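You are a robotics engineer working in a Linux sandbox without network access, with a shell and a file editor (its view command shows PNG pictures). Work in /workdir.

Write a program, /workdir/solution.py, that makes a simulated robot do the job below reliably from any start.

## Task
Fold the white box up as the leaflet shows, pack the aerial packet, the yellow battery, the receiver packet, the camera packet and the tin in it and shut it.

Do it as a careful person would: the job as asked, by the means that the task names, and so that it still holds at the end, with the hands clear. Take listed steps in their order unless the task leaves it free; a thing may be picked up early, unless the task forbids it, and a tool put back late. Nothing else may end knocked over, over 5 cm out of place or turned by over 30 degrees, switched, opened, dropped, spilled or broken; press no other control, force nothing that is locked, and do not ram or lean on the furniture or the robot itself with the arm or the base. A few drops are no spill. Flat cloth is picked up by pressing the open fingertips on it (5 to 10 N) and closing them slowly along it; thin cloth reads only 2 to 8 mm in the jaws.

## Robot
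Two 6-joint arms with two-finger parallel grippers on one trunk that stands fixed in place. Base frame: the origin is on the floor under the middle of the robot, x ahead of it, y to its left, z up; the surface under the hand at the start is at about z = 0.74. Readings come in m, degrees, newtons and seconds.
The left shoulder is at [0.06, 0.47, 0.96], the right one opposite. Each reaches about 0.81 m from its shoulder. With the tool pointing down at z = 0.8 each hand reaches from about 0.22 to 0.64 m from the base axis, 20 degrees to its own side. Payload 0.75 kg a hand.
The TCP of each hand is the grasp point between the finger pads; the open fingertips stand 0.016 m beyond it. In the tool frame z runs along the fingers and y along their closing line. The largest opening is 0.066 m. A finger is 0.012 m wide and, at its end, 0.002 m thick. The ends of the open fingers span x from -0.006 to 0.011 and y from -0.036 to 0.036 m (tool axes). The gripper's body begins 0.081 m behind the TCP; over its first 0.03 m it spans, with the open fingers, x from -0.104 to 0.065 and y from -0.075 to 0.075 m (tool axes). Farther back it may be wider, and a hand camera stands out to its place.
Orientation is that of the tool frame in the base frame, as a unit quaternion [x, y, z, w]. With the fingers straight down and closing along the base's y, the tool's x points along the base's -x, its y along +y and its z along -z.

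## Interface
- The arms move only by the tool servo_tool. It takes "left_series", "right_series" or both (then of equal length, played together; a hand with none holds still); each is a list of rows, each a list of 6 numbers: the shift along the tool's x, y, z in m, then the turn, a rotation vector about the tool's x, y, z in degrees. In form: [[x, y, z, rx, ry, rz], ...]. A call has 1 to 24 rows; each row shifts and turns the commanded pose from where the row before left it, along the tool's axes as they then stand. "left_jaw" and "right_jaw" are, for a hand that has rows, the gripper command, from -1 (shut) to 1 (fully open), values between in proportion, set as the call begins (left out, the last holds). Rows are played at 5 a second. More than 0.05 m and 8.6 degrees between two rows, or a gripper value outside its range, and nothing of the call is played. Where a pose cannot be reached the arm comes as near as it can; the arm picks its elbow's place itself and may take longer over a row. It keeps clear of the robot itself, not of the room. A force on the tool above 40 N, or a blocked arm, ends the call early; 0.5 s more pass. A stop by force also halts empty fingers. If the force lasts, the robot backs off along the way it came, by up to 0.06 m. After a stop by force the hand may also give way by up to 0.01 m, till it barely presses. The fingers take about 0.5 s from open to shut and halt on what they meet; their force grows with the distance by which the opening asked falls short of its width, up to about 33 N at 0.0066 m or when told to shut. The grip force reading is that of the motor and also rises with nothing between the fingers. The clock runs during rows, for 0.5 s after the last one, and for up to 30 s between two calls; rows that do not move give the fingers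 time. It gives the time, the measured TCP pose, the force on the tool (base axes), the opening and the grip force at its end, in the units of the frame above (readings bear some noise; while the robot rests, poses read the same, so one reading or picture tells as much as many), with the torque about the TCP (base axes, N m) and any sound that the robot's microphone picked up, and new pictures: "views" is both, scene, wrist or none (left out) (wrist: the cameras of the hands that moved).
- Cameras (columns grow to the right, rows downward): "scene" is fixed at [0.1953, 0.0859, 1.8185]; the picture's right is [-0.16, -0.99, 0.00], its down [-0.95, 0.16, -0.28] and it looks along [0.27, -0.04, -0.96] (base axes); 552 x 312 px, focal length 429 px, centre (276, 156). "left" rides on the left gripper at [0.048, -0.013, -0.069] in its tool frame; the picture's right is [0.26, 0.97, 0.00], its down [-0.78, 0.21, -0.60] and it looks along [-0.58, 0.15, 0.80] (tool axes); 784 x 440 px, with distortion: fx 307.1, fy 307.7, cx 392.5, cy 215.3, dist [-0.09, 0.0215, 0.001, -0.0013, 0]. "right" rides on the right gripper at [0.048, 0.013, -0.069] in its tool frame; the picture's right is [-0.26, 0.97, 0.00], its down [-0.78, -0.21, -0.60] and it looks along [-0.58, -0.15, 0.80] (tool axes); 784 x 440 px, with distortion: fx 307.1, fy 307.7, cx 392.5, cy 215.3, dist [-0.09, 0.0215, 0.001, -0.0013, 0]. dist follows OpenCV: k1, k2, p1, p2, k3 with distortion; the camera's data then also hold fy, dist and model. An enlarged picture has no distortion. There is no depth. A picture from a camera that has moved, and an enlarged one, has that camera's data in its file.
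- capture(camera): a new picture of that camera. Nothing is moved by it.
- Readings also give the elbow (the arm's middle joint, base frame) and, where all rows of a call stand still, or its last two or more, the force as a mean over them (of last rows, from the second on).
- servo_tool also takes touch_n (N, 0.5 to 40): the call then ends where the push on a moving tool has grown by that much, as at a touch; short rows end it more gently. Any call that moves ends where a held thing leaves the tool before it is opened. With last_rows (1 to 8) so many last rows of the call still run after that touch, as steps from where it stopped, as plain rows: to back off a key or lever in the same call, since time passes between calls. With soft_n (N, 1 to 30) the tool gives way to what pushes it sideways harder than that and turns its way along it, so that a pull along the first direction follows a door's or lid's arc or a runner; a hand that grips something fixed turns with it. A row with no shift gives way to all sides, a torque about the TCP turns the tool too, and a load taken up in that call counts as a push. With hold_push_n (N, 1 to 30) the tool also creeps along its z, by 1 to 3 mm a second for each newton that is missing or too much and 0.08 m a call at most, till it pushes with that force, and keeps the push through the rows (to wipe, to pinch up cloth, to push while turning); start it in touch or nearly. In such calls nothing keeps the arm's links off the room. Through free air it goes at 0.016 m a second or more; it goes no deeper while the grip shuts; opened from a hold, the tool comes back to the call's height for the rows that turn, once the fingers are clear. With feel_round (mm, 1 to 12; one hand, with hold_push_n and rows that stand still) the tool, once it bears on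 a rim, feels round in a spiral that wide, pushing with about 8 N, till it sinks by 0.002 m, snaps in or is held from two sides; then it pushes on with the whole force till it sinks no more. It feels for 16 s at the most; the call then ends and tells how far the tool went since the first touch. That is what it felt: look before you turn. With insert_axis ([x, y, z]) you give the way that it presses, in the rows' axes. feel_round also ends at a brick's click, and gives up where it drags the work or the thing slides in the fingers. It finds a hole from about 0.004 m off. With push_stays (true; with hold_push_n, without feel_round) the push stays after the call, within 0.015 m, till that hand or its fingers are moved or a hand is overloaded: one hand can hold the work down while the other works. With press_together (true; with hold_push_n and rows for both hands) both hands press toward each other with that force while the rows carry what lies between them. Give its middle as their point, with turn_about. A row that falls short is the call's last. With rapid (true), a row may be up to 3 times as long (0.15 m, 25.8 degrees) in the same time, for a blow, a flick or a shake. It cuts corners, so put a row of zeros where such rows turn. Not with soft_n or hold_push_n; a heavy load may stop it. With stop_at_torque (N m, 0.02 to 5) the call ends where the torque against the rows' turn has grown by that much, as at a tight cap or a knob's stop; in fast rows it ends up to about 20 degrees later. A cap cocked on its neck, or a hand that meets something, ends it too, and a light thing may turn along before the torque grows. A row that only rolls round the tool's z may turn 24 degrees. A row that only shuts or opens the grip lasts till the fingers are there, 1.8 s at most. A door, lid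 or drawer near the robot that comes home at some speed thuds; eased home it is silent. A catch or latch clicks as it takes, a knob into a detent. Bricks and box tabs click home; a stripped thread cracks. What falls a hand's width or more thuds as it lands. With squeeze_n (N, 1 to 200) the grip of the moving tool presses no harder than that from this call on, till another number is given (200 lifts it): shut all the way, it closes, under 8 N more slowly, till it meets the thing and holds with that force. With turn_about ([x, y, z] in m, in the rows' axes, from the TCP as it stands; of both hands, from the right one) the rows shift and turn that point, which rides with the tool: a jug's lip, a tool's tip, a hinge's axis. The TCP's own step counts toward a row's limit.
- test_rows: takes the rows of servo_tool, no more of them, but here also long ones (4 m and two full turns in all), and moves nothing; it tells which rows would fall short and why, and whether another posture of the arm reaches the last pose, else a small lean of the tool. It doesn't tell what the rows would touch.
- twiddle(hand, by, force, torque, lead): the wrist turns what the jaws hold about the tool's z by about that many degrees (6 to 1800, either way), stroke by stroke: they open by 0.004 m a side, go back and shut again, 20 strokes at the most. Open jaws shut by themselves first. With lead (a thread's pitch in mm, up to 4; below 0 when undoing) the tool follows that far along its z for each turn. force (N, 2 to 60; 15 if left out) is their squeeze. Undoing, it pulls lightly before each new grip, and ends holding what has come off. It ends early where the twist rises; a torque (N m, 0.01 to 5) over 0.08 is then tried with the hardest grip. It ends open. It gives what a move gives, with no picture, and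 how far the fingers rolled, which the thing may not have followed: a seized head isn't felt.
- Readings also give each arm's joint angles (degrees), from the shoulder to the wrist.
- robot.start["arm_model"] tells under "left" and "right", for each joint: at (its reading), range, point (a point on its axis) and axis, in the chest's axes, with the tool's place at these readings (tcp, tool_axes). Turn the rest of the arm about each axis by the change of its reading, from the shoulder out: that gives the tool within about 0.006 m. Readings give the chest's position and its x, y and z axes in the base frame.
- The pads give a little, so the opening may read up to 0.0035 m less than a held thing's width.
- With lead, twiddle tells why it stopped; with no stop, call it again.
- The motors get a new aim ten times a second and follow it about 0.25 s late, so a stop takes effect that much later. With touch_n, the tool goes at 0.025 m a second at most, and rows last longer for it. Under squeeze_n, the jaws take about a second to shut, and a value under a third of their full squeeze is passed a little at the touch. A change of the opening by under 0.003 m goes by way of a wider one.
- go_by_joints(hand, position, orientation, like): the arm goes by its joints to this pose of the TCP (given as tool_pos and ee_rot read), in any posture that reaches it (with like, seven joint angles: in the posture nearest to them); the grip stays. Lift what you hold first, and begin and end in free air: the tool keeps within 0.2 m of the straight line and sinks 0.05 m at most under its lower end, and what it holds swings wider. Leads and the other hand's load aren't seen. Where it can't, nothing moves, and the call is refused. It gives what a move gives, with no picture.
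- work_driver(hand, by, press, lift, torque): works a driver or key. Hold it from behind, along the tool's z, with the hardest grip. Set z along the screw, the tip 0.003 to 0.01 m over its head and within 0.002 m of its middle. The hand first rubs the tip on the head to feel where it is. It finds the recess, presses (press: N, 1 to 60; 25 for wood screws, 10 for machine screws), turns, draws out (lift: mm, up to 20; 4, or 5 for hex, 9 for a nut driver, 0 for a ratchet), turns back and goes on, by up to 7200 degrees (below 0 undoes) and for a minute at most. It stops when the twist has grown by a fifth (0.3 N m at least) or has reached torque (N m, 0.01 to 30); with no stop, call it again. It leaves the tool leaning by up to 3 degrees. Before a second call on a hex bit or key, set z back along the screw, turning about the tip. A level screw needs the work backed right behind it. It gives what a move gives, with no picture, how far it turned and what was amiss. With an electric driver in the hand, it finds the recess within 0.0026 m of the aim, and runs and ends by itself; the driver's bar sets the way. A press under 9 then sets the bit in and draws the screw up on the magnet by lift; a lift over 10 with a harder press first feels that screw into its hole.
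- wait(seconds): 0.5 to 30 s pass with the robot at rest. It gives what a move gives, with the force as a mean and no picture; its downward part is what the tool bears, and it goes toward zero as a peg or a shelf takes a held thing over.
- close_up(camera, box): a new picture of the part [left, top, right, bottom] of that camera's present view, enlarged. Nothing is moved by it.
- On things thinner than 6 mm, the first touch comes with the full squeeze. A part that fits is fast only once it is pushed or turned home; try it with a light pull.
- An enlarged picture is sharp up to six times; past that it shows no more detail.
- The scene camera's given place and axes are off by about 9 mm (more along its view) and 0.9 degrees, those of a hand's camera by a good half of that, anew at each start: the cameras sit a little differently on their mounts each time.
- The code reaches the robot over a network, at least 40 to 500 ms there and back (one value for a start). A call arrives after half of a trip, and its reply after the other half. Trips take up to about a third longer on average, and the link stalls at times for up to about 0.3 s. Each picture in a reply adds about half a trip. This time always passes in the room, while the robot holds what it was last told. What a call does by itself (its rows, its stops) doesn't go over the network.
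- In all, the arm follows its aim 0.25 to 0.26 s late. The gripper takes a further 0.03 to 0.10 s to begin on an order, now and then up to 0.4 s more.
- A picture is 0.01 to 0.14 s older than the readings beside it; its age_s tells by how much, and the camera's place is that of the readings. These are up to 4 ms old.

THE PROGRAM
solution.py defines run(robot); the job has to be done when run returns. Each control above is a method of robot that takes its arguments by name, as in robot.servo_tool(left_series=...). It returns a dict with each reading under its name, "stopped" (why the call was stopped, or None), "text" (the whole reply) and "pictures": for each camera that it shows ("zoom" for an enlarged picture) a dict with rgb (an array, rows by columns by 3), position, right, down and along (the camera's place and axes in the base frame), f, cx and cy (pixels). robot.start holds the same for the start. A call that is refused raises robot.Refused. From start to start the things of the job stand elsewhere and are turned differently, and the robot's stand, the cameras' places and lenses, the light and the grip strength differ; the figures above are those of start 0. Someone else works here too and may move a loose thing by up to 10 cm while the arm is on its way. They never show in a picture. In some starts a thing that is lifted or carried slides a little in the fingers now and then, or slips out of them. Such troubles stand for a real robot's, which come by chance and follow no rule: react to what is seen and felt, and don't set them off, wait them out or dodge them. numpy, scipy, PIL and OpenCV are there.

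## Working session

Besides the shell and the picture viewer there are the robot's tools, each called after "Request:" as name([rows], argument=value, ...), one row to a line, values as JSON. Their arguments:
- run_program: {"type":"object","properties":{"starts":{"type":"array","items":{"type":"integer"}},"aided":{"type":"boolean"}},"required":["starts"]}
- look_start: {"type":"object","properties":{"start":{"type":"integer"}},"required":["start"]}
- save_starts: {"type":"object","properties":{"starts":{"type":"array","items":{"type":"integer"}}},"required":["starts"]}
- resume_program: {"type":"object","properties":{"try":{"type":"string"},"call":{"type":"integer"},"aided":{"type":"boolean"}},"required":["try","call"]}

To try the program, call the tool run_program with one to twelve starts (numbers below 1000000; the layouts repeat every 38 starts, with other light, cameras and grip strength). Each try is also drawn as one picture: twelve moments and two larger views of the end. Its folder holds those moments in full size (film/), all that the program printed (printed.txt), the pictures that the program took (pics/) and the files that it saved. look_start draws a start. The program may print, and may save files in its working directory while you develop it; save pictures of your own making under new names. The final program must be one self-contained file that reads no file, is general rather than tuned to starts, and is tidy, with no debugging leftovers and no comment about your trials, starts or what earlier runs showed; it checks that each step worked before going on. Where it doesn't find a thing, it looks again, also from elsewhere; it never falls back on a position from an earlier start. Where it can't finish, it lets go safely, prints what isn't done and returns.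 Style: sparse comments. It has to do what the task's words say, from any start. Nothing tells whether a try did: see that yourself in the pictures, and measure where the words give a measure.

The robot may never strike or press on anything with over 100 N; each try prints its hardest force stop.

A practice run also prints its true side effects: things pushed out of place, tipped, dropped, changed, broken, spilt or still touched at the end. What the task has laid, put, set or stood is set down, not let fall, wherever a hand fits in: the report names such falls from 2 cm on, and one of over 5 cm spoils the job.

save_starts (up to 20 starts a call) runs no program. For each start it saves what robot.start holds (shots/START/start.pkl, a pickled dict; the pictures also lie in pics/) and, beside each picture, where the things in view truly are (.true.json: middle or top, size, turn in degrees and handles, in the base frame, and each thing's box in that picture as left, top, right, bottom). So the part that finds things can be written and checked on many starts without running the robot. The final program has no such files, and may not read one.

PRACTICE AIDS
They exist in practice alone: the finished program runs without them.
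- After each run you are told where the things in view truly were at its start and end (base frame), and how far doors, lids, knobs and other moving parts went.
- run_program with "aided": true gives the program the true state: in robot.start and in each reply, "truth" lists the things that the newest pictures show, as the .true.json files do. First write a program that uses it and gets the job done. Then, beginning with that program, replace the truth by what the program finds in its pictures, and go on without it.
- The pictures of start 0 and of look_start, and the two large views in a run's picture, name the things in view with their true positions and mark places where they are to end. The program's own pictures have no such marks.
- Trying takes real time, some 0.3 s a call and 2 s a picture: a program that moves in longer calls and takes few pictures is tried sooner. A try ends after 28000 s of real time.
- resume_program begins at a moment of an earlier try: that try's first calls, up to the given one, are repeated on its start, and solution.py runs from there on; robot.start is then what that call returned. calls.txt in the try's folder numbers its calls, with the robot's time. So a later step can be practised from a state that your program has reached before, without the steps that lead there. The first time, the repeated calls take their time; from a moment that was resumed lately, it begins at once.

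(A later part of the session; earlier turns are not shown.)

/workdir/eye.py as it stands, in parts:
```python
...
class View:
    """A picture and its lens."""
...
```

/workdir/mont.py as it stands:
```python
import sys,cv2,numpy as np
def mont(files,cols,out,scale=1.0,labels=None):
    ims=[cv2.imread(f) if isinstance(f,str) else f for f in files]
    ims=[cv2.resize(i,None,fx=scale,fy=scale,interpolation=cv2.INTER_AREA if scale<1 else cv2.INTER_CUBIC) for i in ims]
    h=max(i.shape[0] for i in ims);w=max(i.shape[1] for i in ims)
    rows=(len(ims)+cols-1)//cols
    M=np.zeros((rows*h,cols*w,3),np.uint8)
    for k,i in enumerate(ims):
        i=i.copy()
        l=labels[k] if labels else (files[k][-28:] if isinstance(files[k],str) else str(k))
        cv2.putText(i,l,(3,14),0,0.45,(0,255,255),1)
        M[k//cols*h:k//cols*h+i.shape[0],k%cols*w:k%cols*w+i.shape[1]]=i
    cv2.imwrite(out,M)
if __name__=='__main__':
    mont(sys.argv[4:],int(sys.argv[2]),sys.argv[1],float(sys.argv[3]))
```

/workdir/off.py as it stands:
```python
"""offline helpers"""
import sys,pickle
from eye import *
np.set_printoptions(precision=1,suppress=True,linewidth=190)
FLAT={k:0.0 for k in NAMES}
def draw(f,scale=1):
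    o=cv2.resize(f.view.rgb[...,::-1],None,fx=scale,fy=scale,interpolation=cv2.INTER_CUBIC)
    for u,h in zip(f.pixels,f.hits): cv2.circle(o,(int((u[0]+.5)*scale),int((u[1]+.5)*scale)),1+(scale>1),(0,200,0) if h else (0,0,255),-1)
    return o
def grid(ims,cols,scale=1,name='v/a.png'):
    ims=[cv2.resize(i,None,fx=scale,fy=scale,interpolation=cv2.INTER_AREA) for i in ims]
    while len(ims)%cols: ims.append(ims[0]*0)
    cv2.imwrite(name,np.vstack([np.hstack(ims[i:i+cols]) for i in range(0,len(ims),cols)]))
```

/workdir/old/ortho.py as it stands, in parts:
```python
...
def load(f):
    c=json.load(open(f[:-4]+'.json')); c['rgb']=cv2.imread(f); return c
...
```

View /workdir/v/a.png

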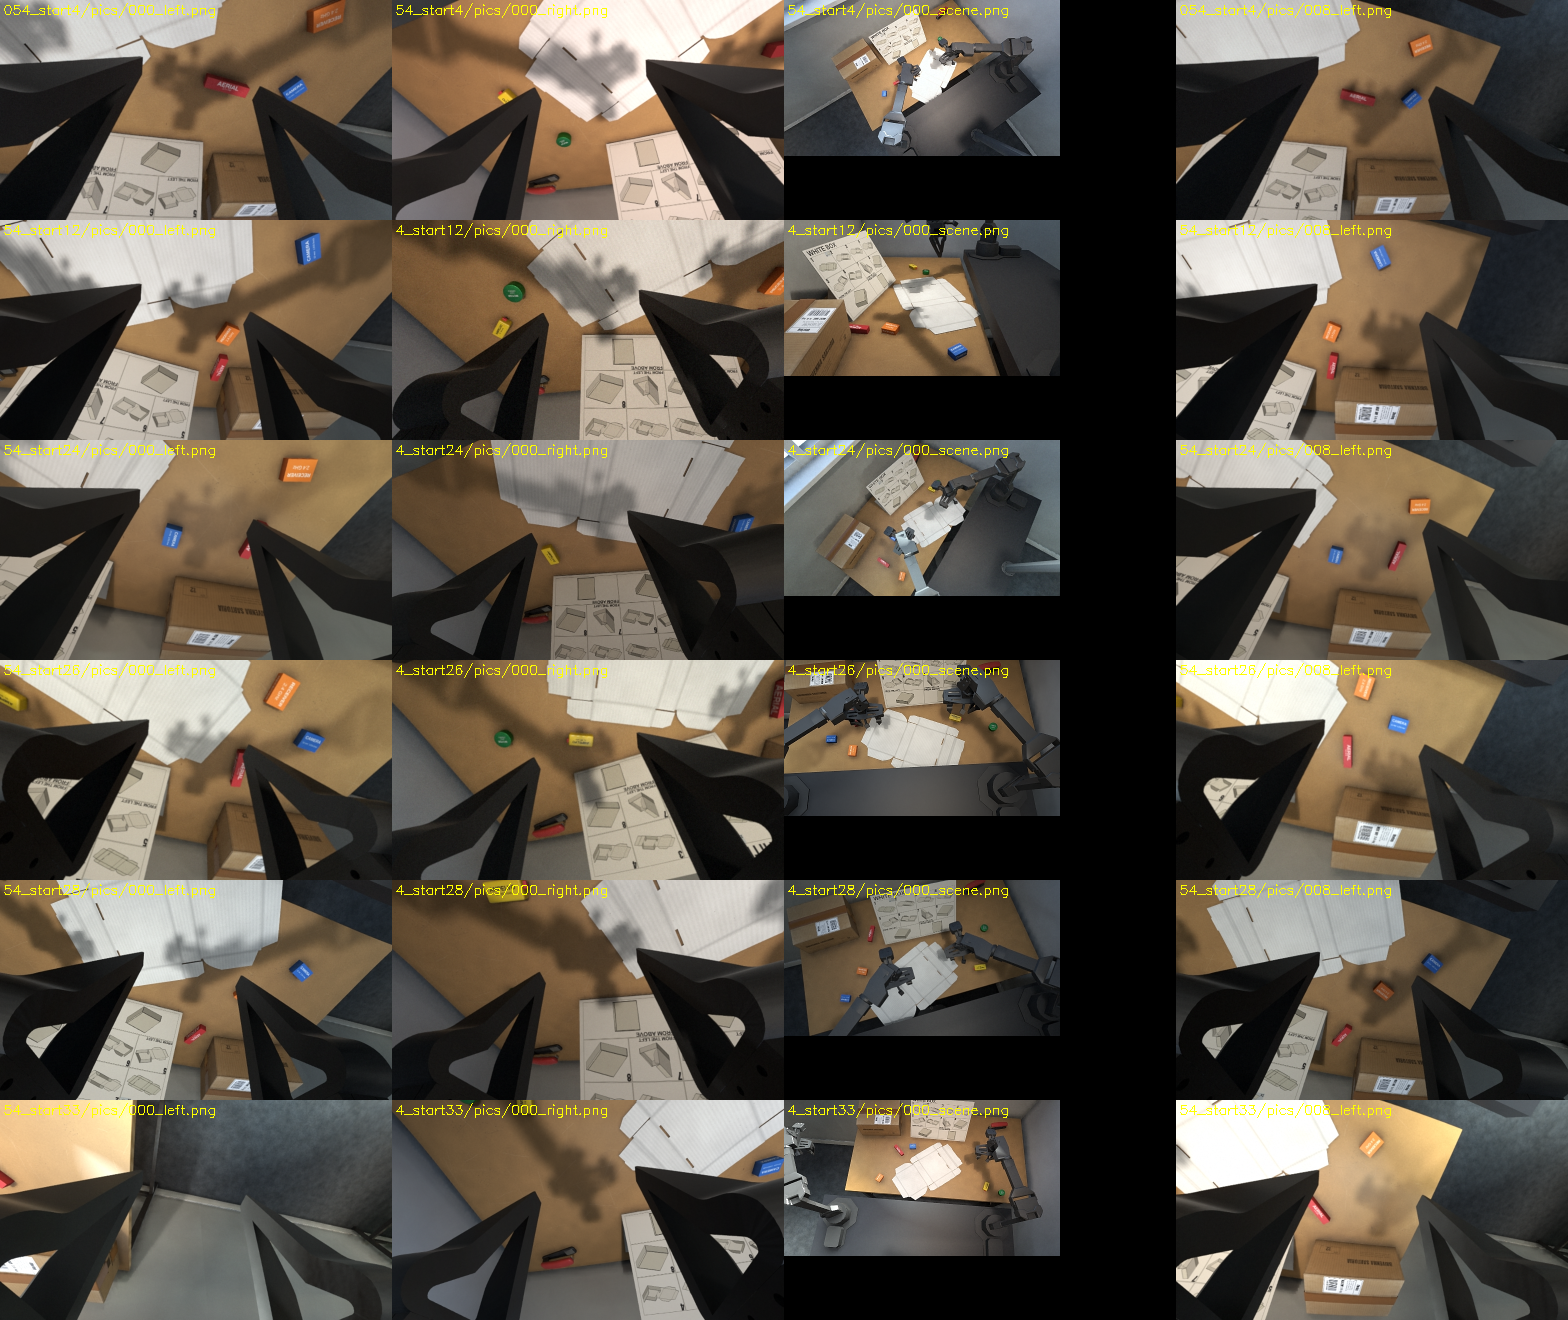

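```bash
cd /workdir; python3 mont.py v/a.png 4 0.5 $(for n in 4 6 12 24 26 28 31 33; do ls runs/054_start$n/pics/*.png | sed -n '4,7p'; done)
```

```text
(no output)
```

View /workdir/v/a.png

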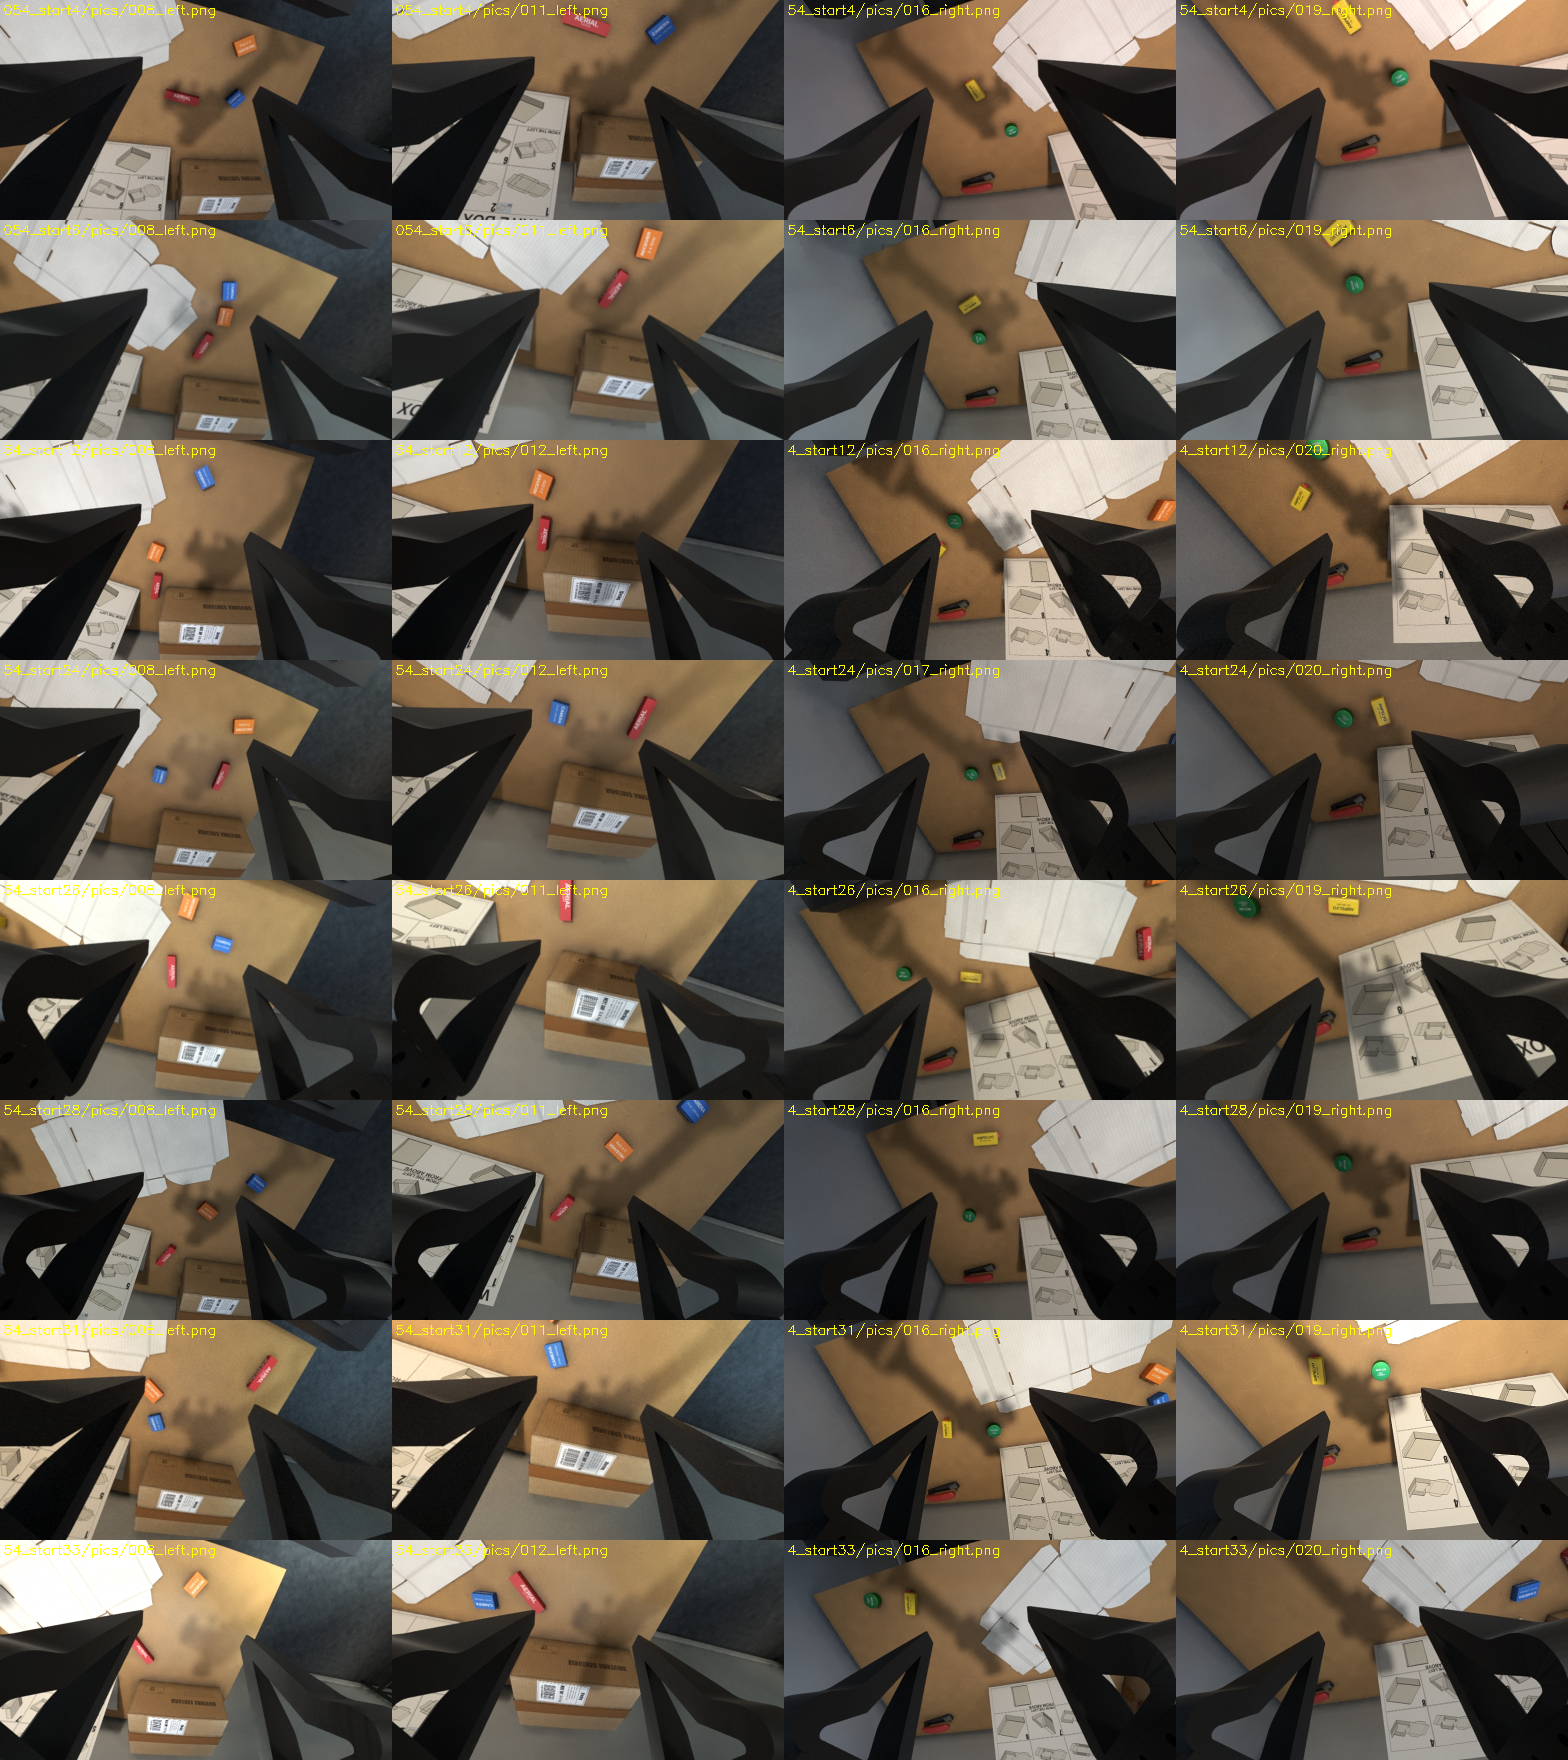

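```bash
cd /workdir; ls -la --time-style=full-iso runs/054_start*/printed.txt | awk '{print $7,$9}'; cat > cs.py <<'E'
from off import *
import json
import matplotlib; matplotlib.use('Agg'); import matplotlib.pyplot as plt
E
python3 -c "import matplotlib; print(matplotlib.__version__)"; cat > cs.py <<'E'
from off import *
import json
crops=[]
for name in ('aerial packet','receiver packet','camera packet','yellow battery','tin'):
    row=[]
    for n in range(38):
        s=pickle.load(open(f'shots/{n}/start.pkl','rb'))
        for c in ('left','right'):
            for t in json.load(open(f'shots/{n}/pics/000_{c}.true.json'))['things']:
                if t['name']==name and 'box' in t:
                    l,tp,r,b=t['box']; cx,cy=(l+r)//2,(tp+b)//2
                    if min(l,tp)>5 and r<780 and b<435 and len(row)<26:
                        im=cv2.copyMakeBorder(s['pictures'][c]['rgb'][...,::-1],70,70,70,70,0); row.append(im[cy+10:cy+130,cx+10:cx+130])
    while len(row)<26: row.append(row[0]*0)
    crops+=row
grid(crops,13)
E
python3 cs.py
```

```text
12:00:31.612013011 runs/054_start12/printed.txt
12:00:32.445715744 runs/054_start24/printed.txt
11:59:49.919702539 runs/054_start26/printed.txt
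12:00:05.752208437 runs/054_start28/printed.txt
12:00:08.039701725 runs/054_start31/printed.txt
12:00:10.227701627 runs/054_start33/printed.txt
12:00:25.219700954 runs/054_start4/printed.txt
12:00:08.114312855 runs/054_start6/printed.txtTraceback (most recent call last):
  File "<string>", line 1, in <module>
    import matplotlib; print(matplotlib.__version__)
    ^^^^^^^^^^^^^^^^^
ModuleNotFoundError: No module named 'matplotlib'
```

View /workdir/v/a.png

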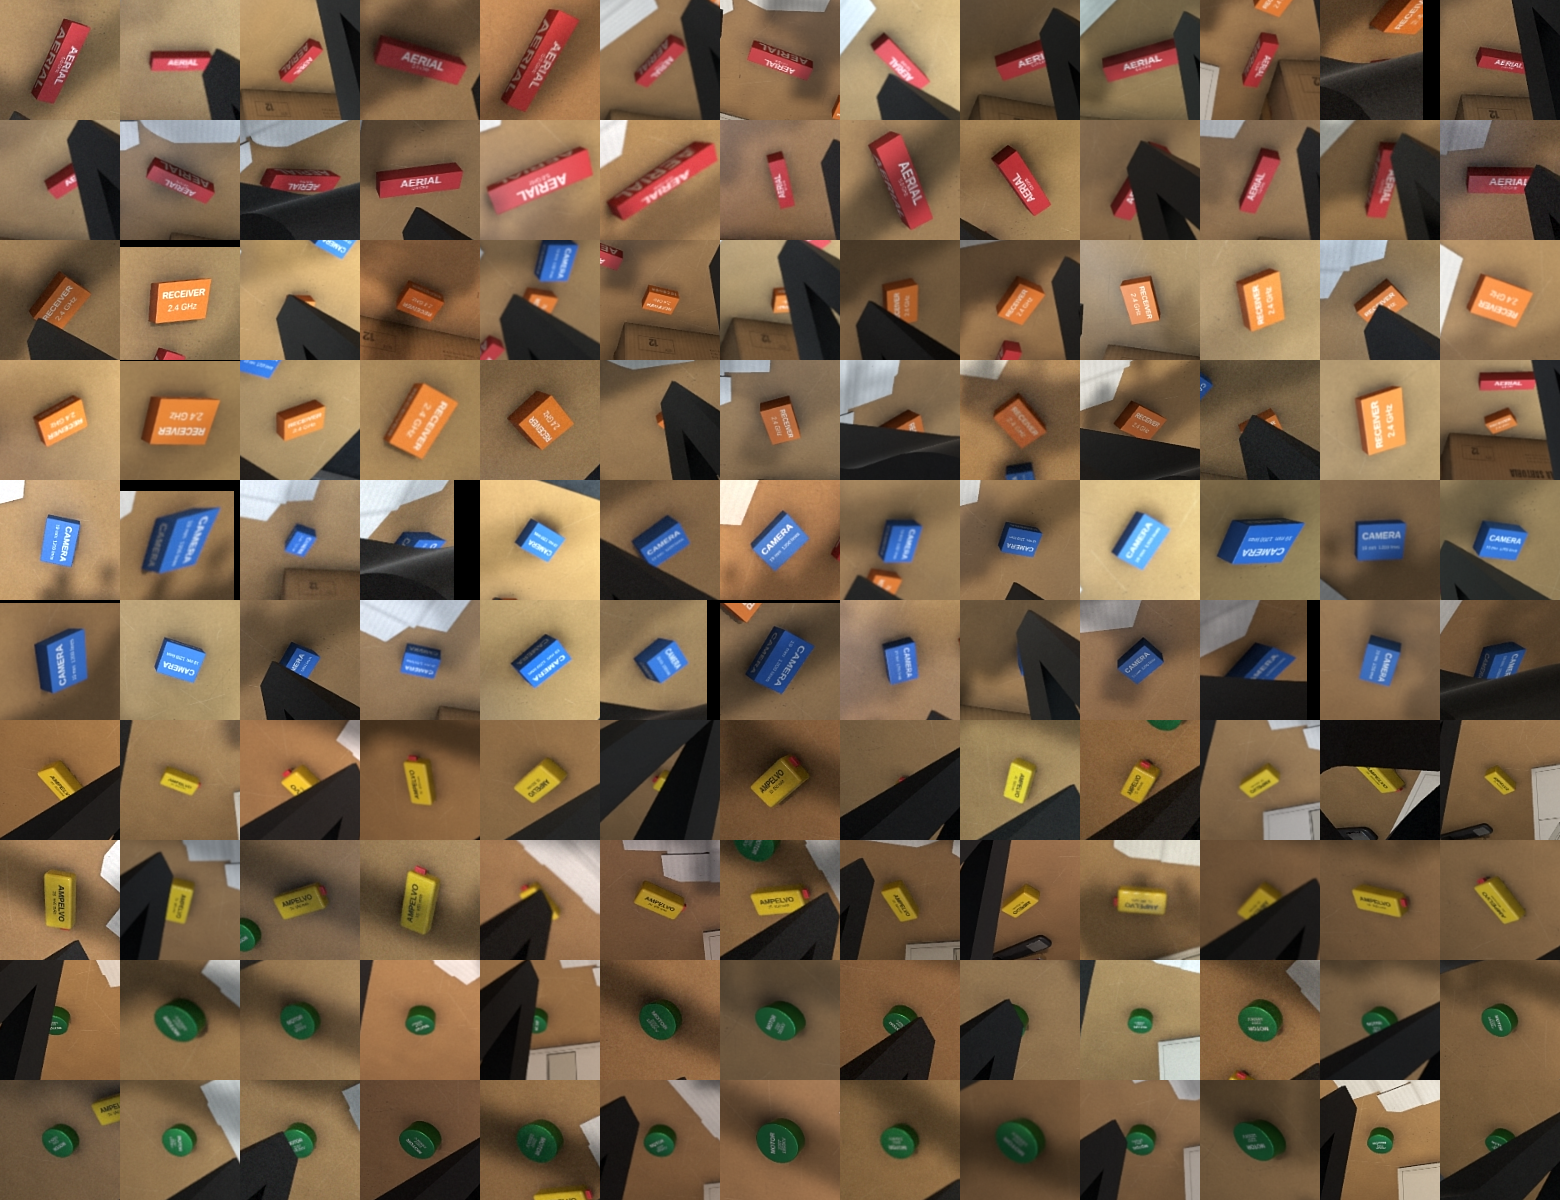

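```bash
cd /workdir; cat > cs.py <<'E'
from off import *
import json
S={}; TB=[]
img=np.full((700,900,3),255,np.uint8)
col={'aerial packet':(0,0,200),'receiver packet':(0,140,255),'camera packet':(255,0,0),'yellow battery':(0,200,200),'tin':(0,160,0)}
def put(uv,c):
    for u,v in uv: 
        x,y=int(450+u*200),int(400-v*200)
        if 0<=x<900 and 0<=y<700: img[y,x]=c
for n in range(38):
    s=pickle.load(open(f'shots/{n}/start.pkl','rb'))
    for c in ('left','right'):
        v=View(s['pictures'][c]); L=np.log(v.soft+10); uv=L[...,:2]-L[...,1:]
        br=(uv[...,0]>0.1)&(uv[...,1]>0.15)&(v.soft[...,0]>60)
        if br.mean()<0.05: continue
        t0=np.median(uv[br],0); TB.append(t0); rel=uv-t0
        other=np.ones(br.shape,bool)
        for t in json.load(open(f'shots/{n}/pics/000_{c}.true.json'))['things']:
            if t['name'] in col and 'box' in t:
                l,tp,r,b=t['box']; other[max(tp-8,0):b+8,max(l-8,0):r+8]=False
                w=rel[max(tp,0):b,max(l,0):r][v.soft[max(tp,0):b,max(l,0):r].max(2)>45]; put(w[::3],col[t['name']])
        S[n,c]=rel[other&(v.soft.max(2)>45)][::40]
for w in S.values(): put(w,(0,0,0))
for k in np.arange(-2,2.1,.5):
    cv2.line(img,(int(450+k*200),0),(int(450+k*200),700),(200,200,200)); cv2.line(img,(0,int(400-k*200)),(900,int(400-k*200)),(200,200,200))
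cv2.circle(img,(450,400),4,(255,0,255),-1)
cv2.imwrite('v/a.png',img); TB=np.array(TB); print(TB.min(0).round(2).tolist(),TB.max(0).round(2).tolist(),TB.mean(0).round(2).tolist())
E
python3 cs.py
```

```text
[0.12999999523162842, 0.25999999046325684] [0.3199999928474426, 0.4300000071525574] [0.2199999988079071, 0.33000001311302185]
```

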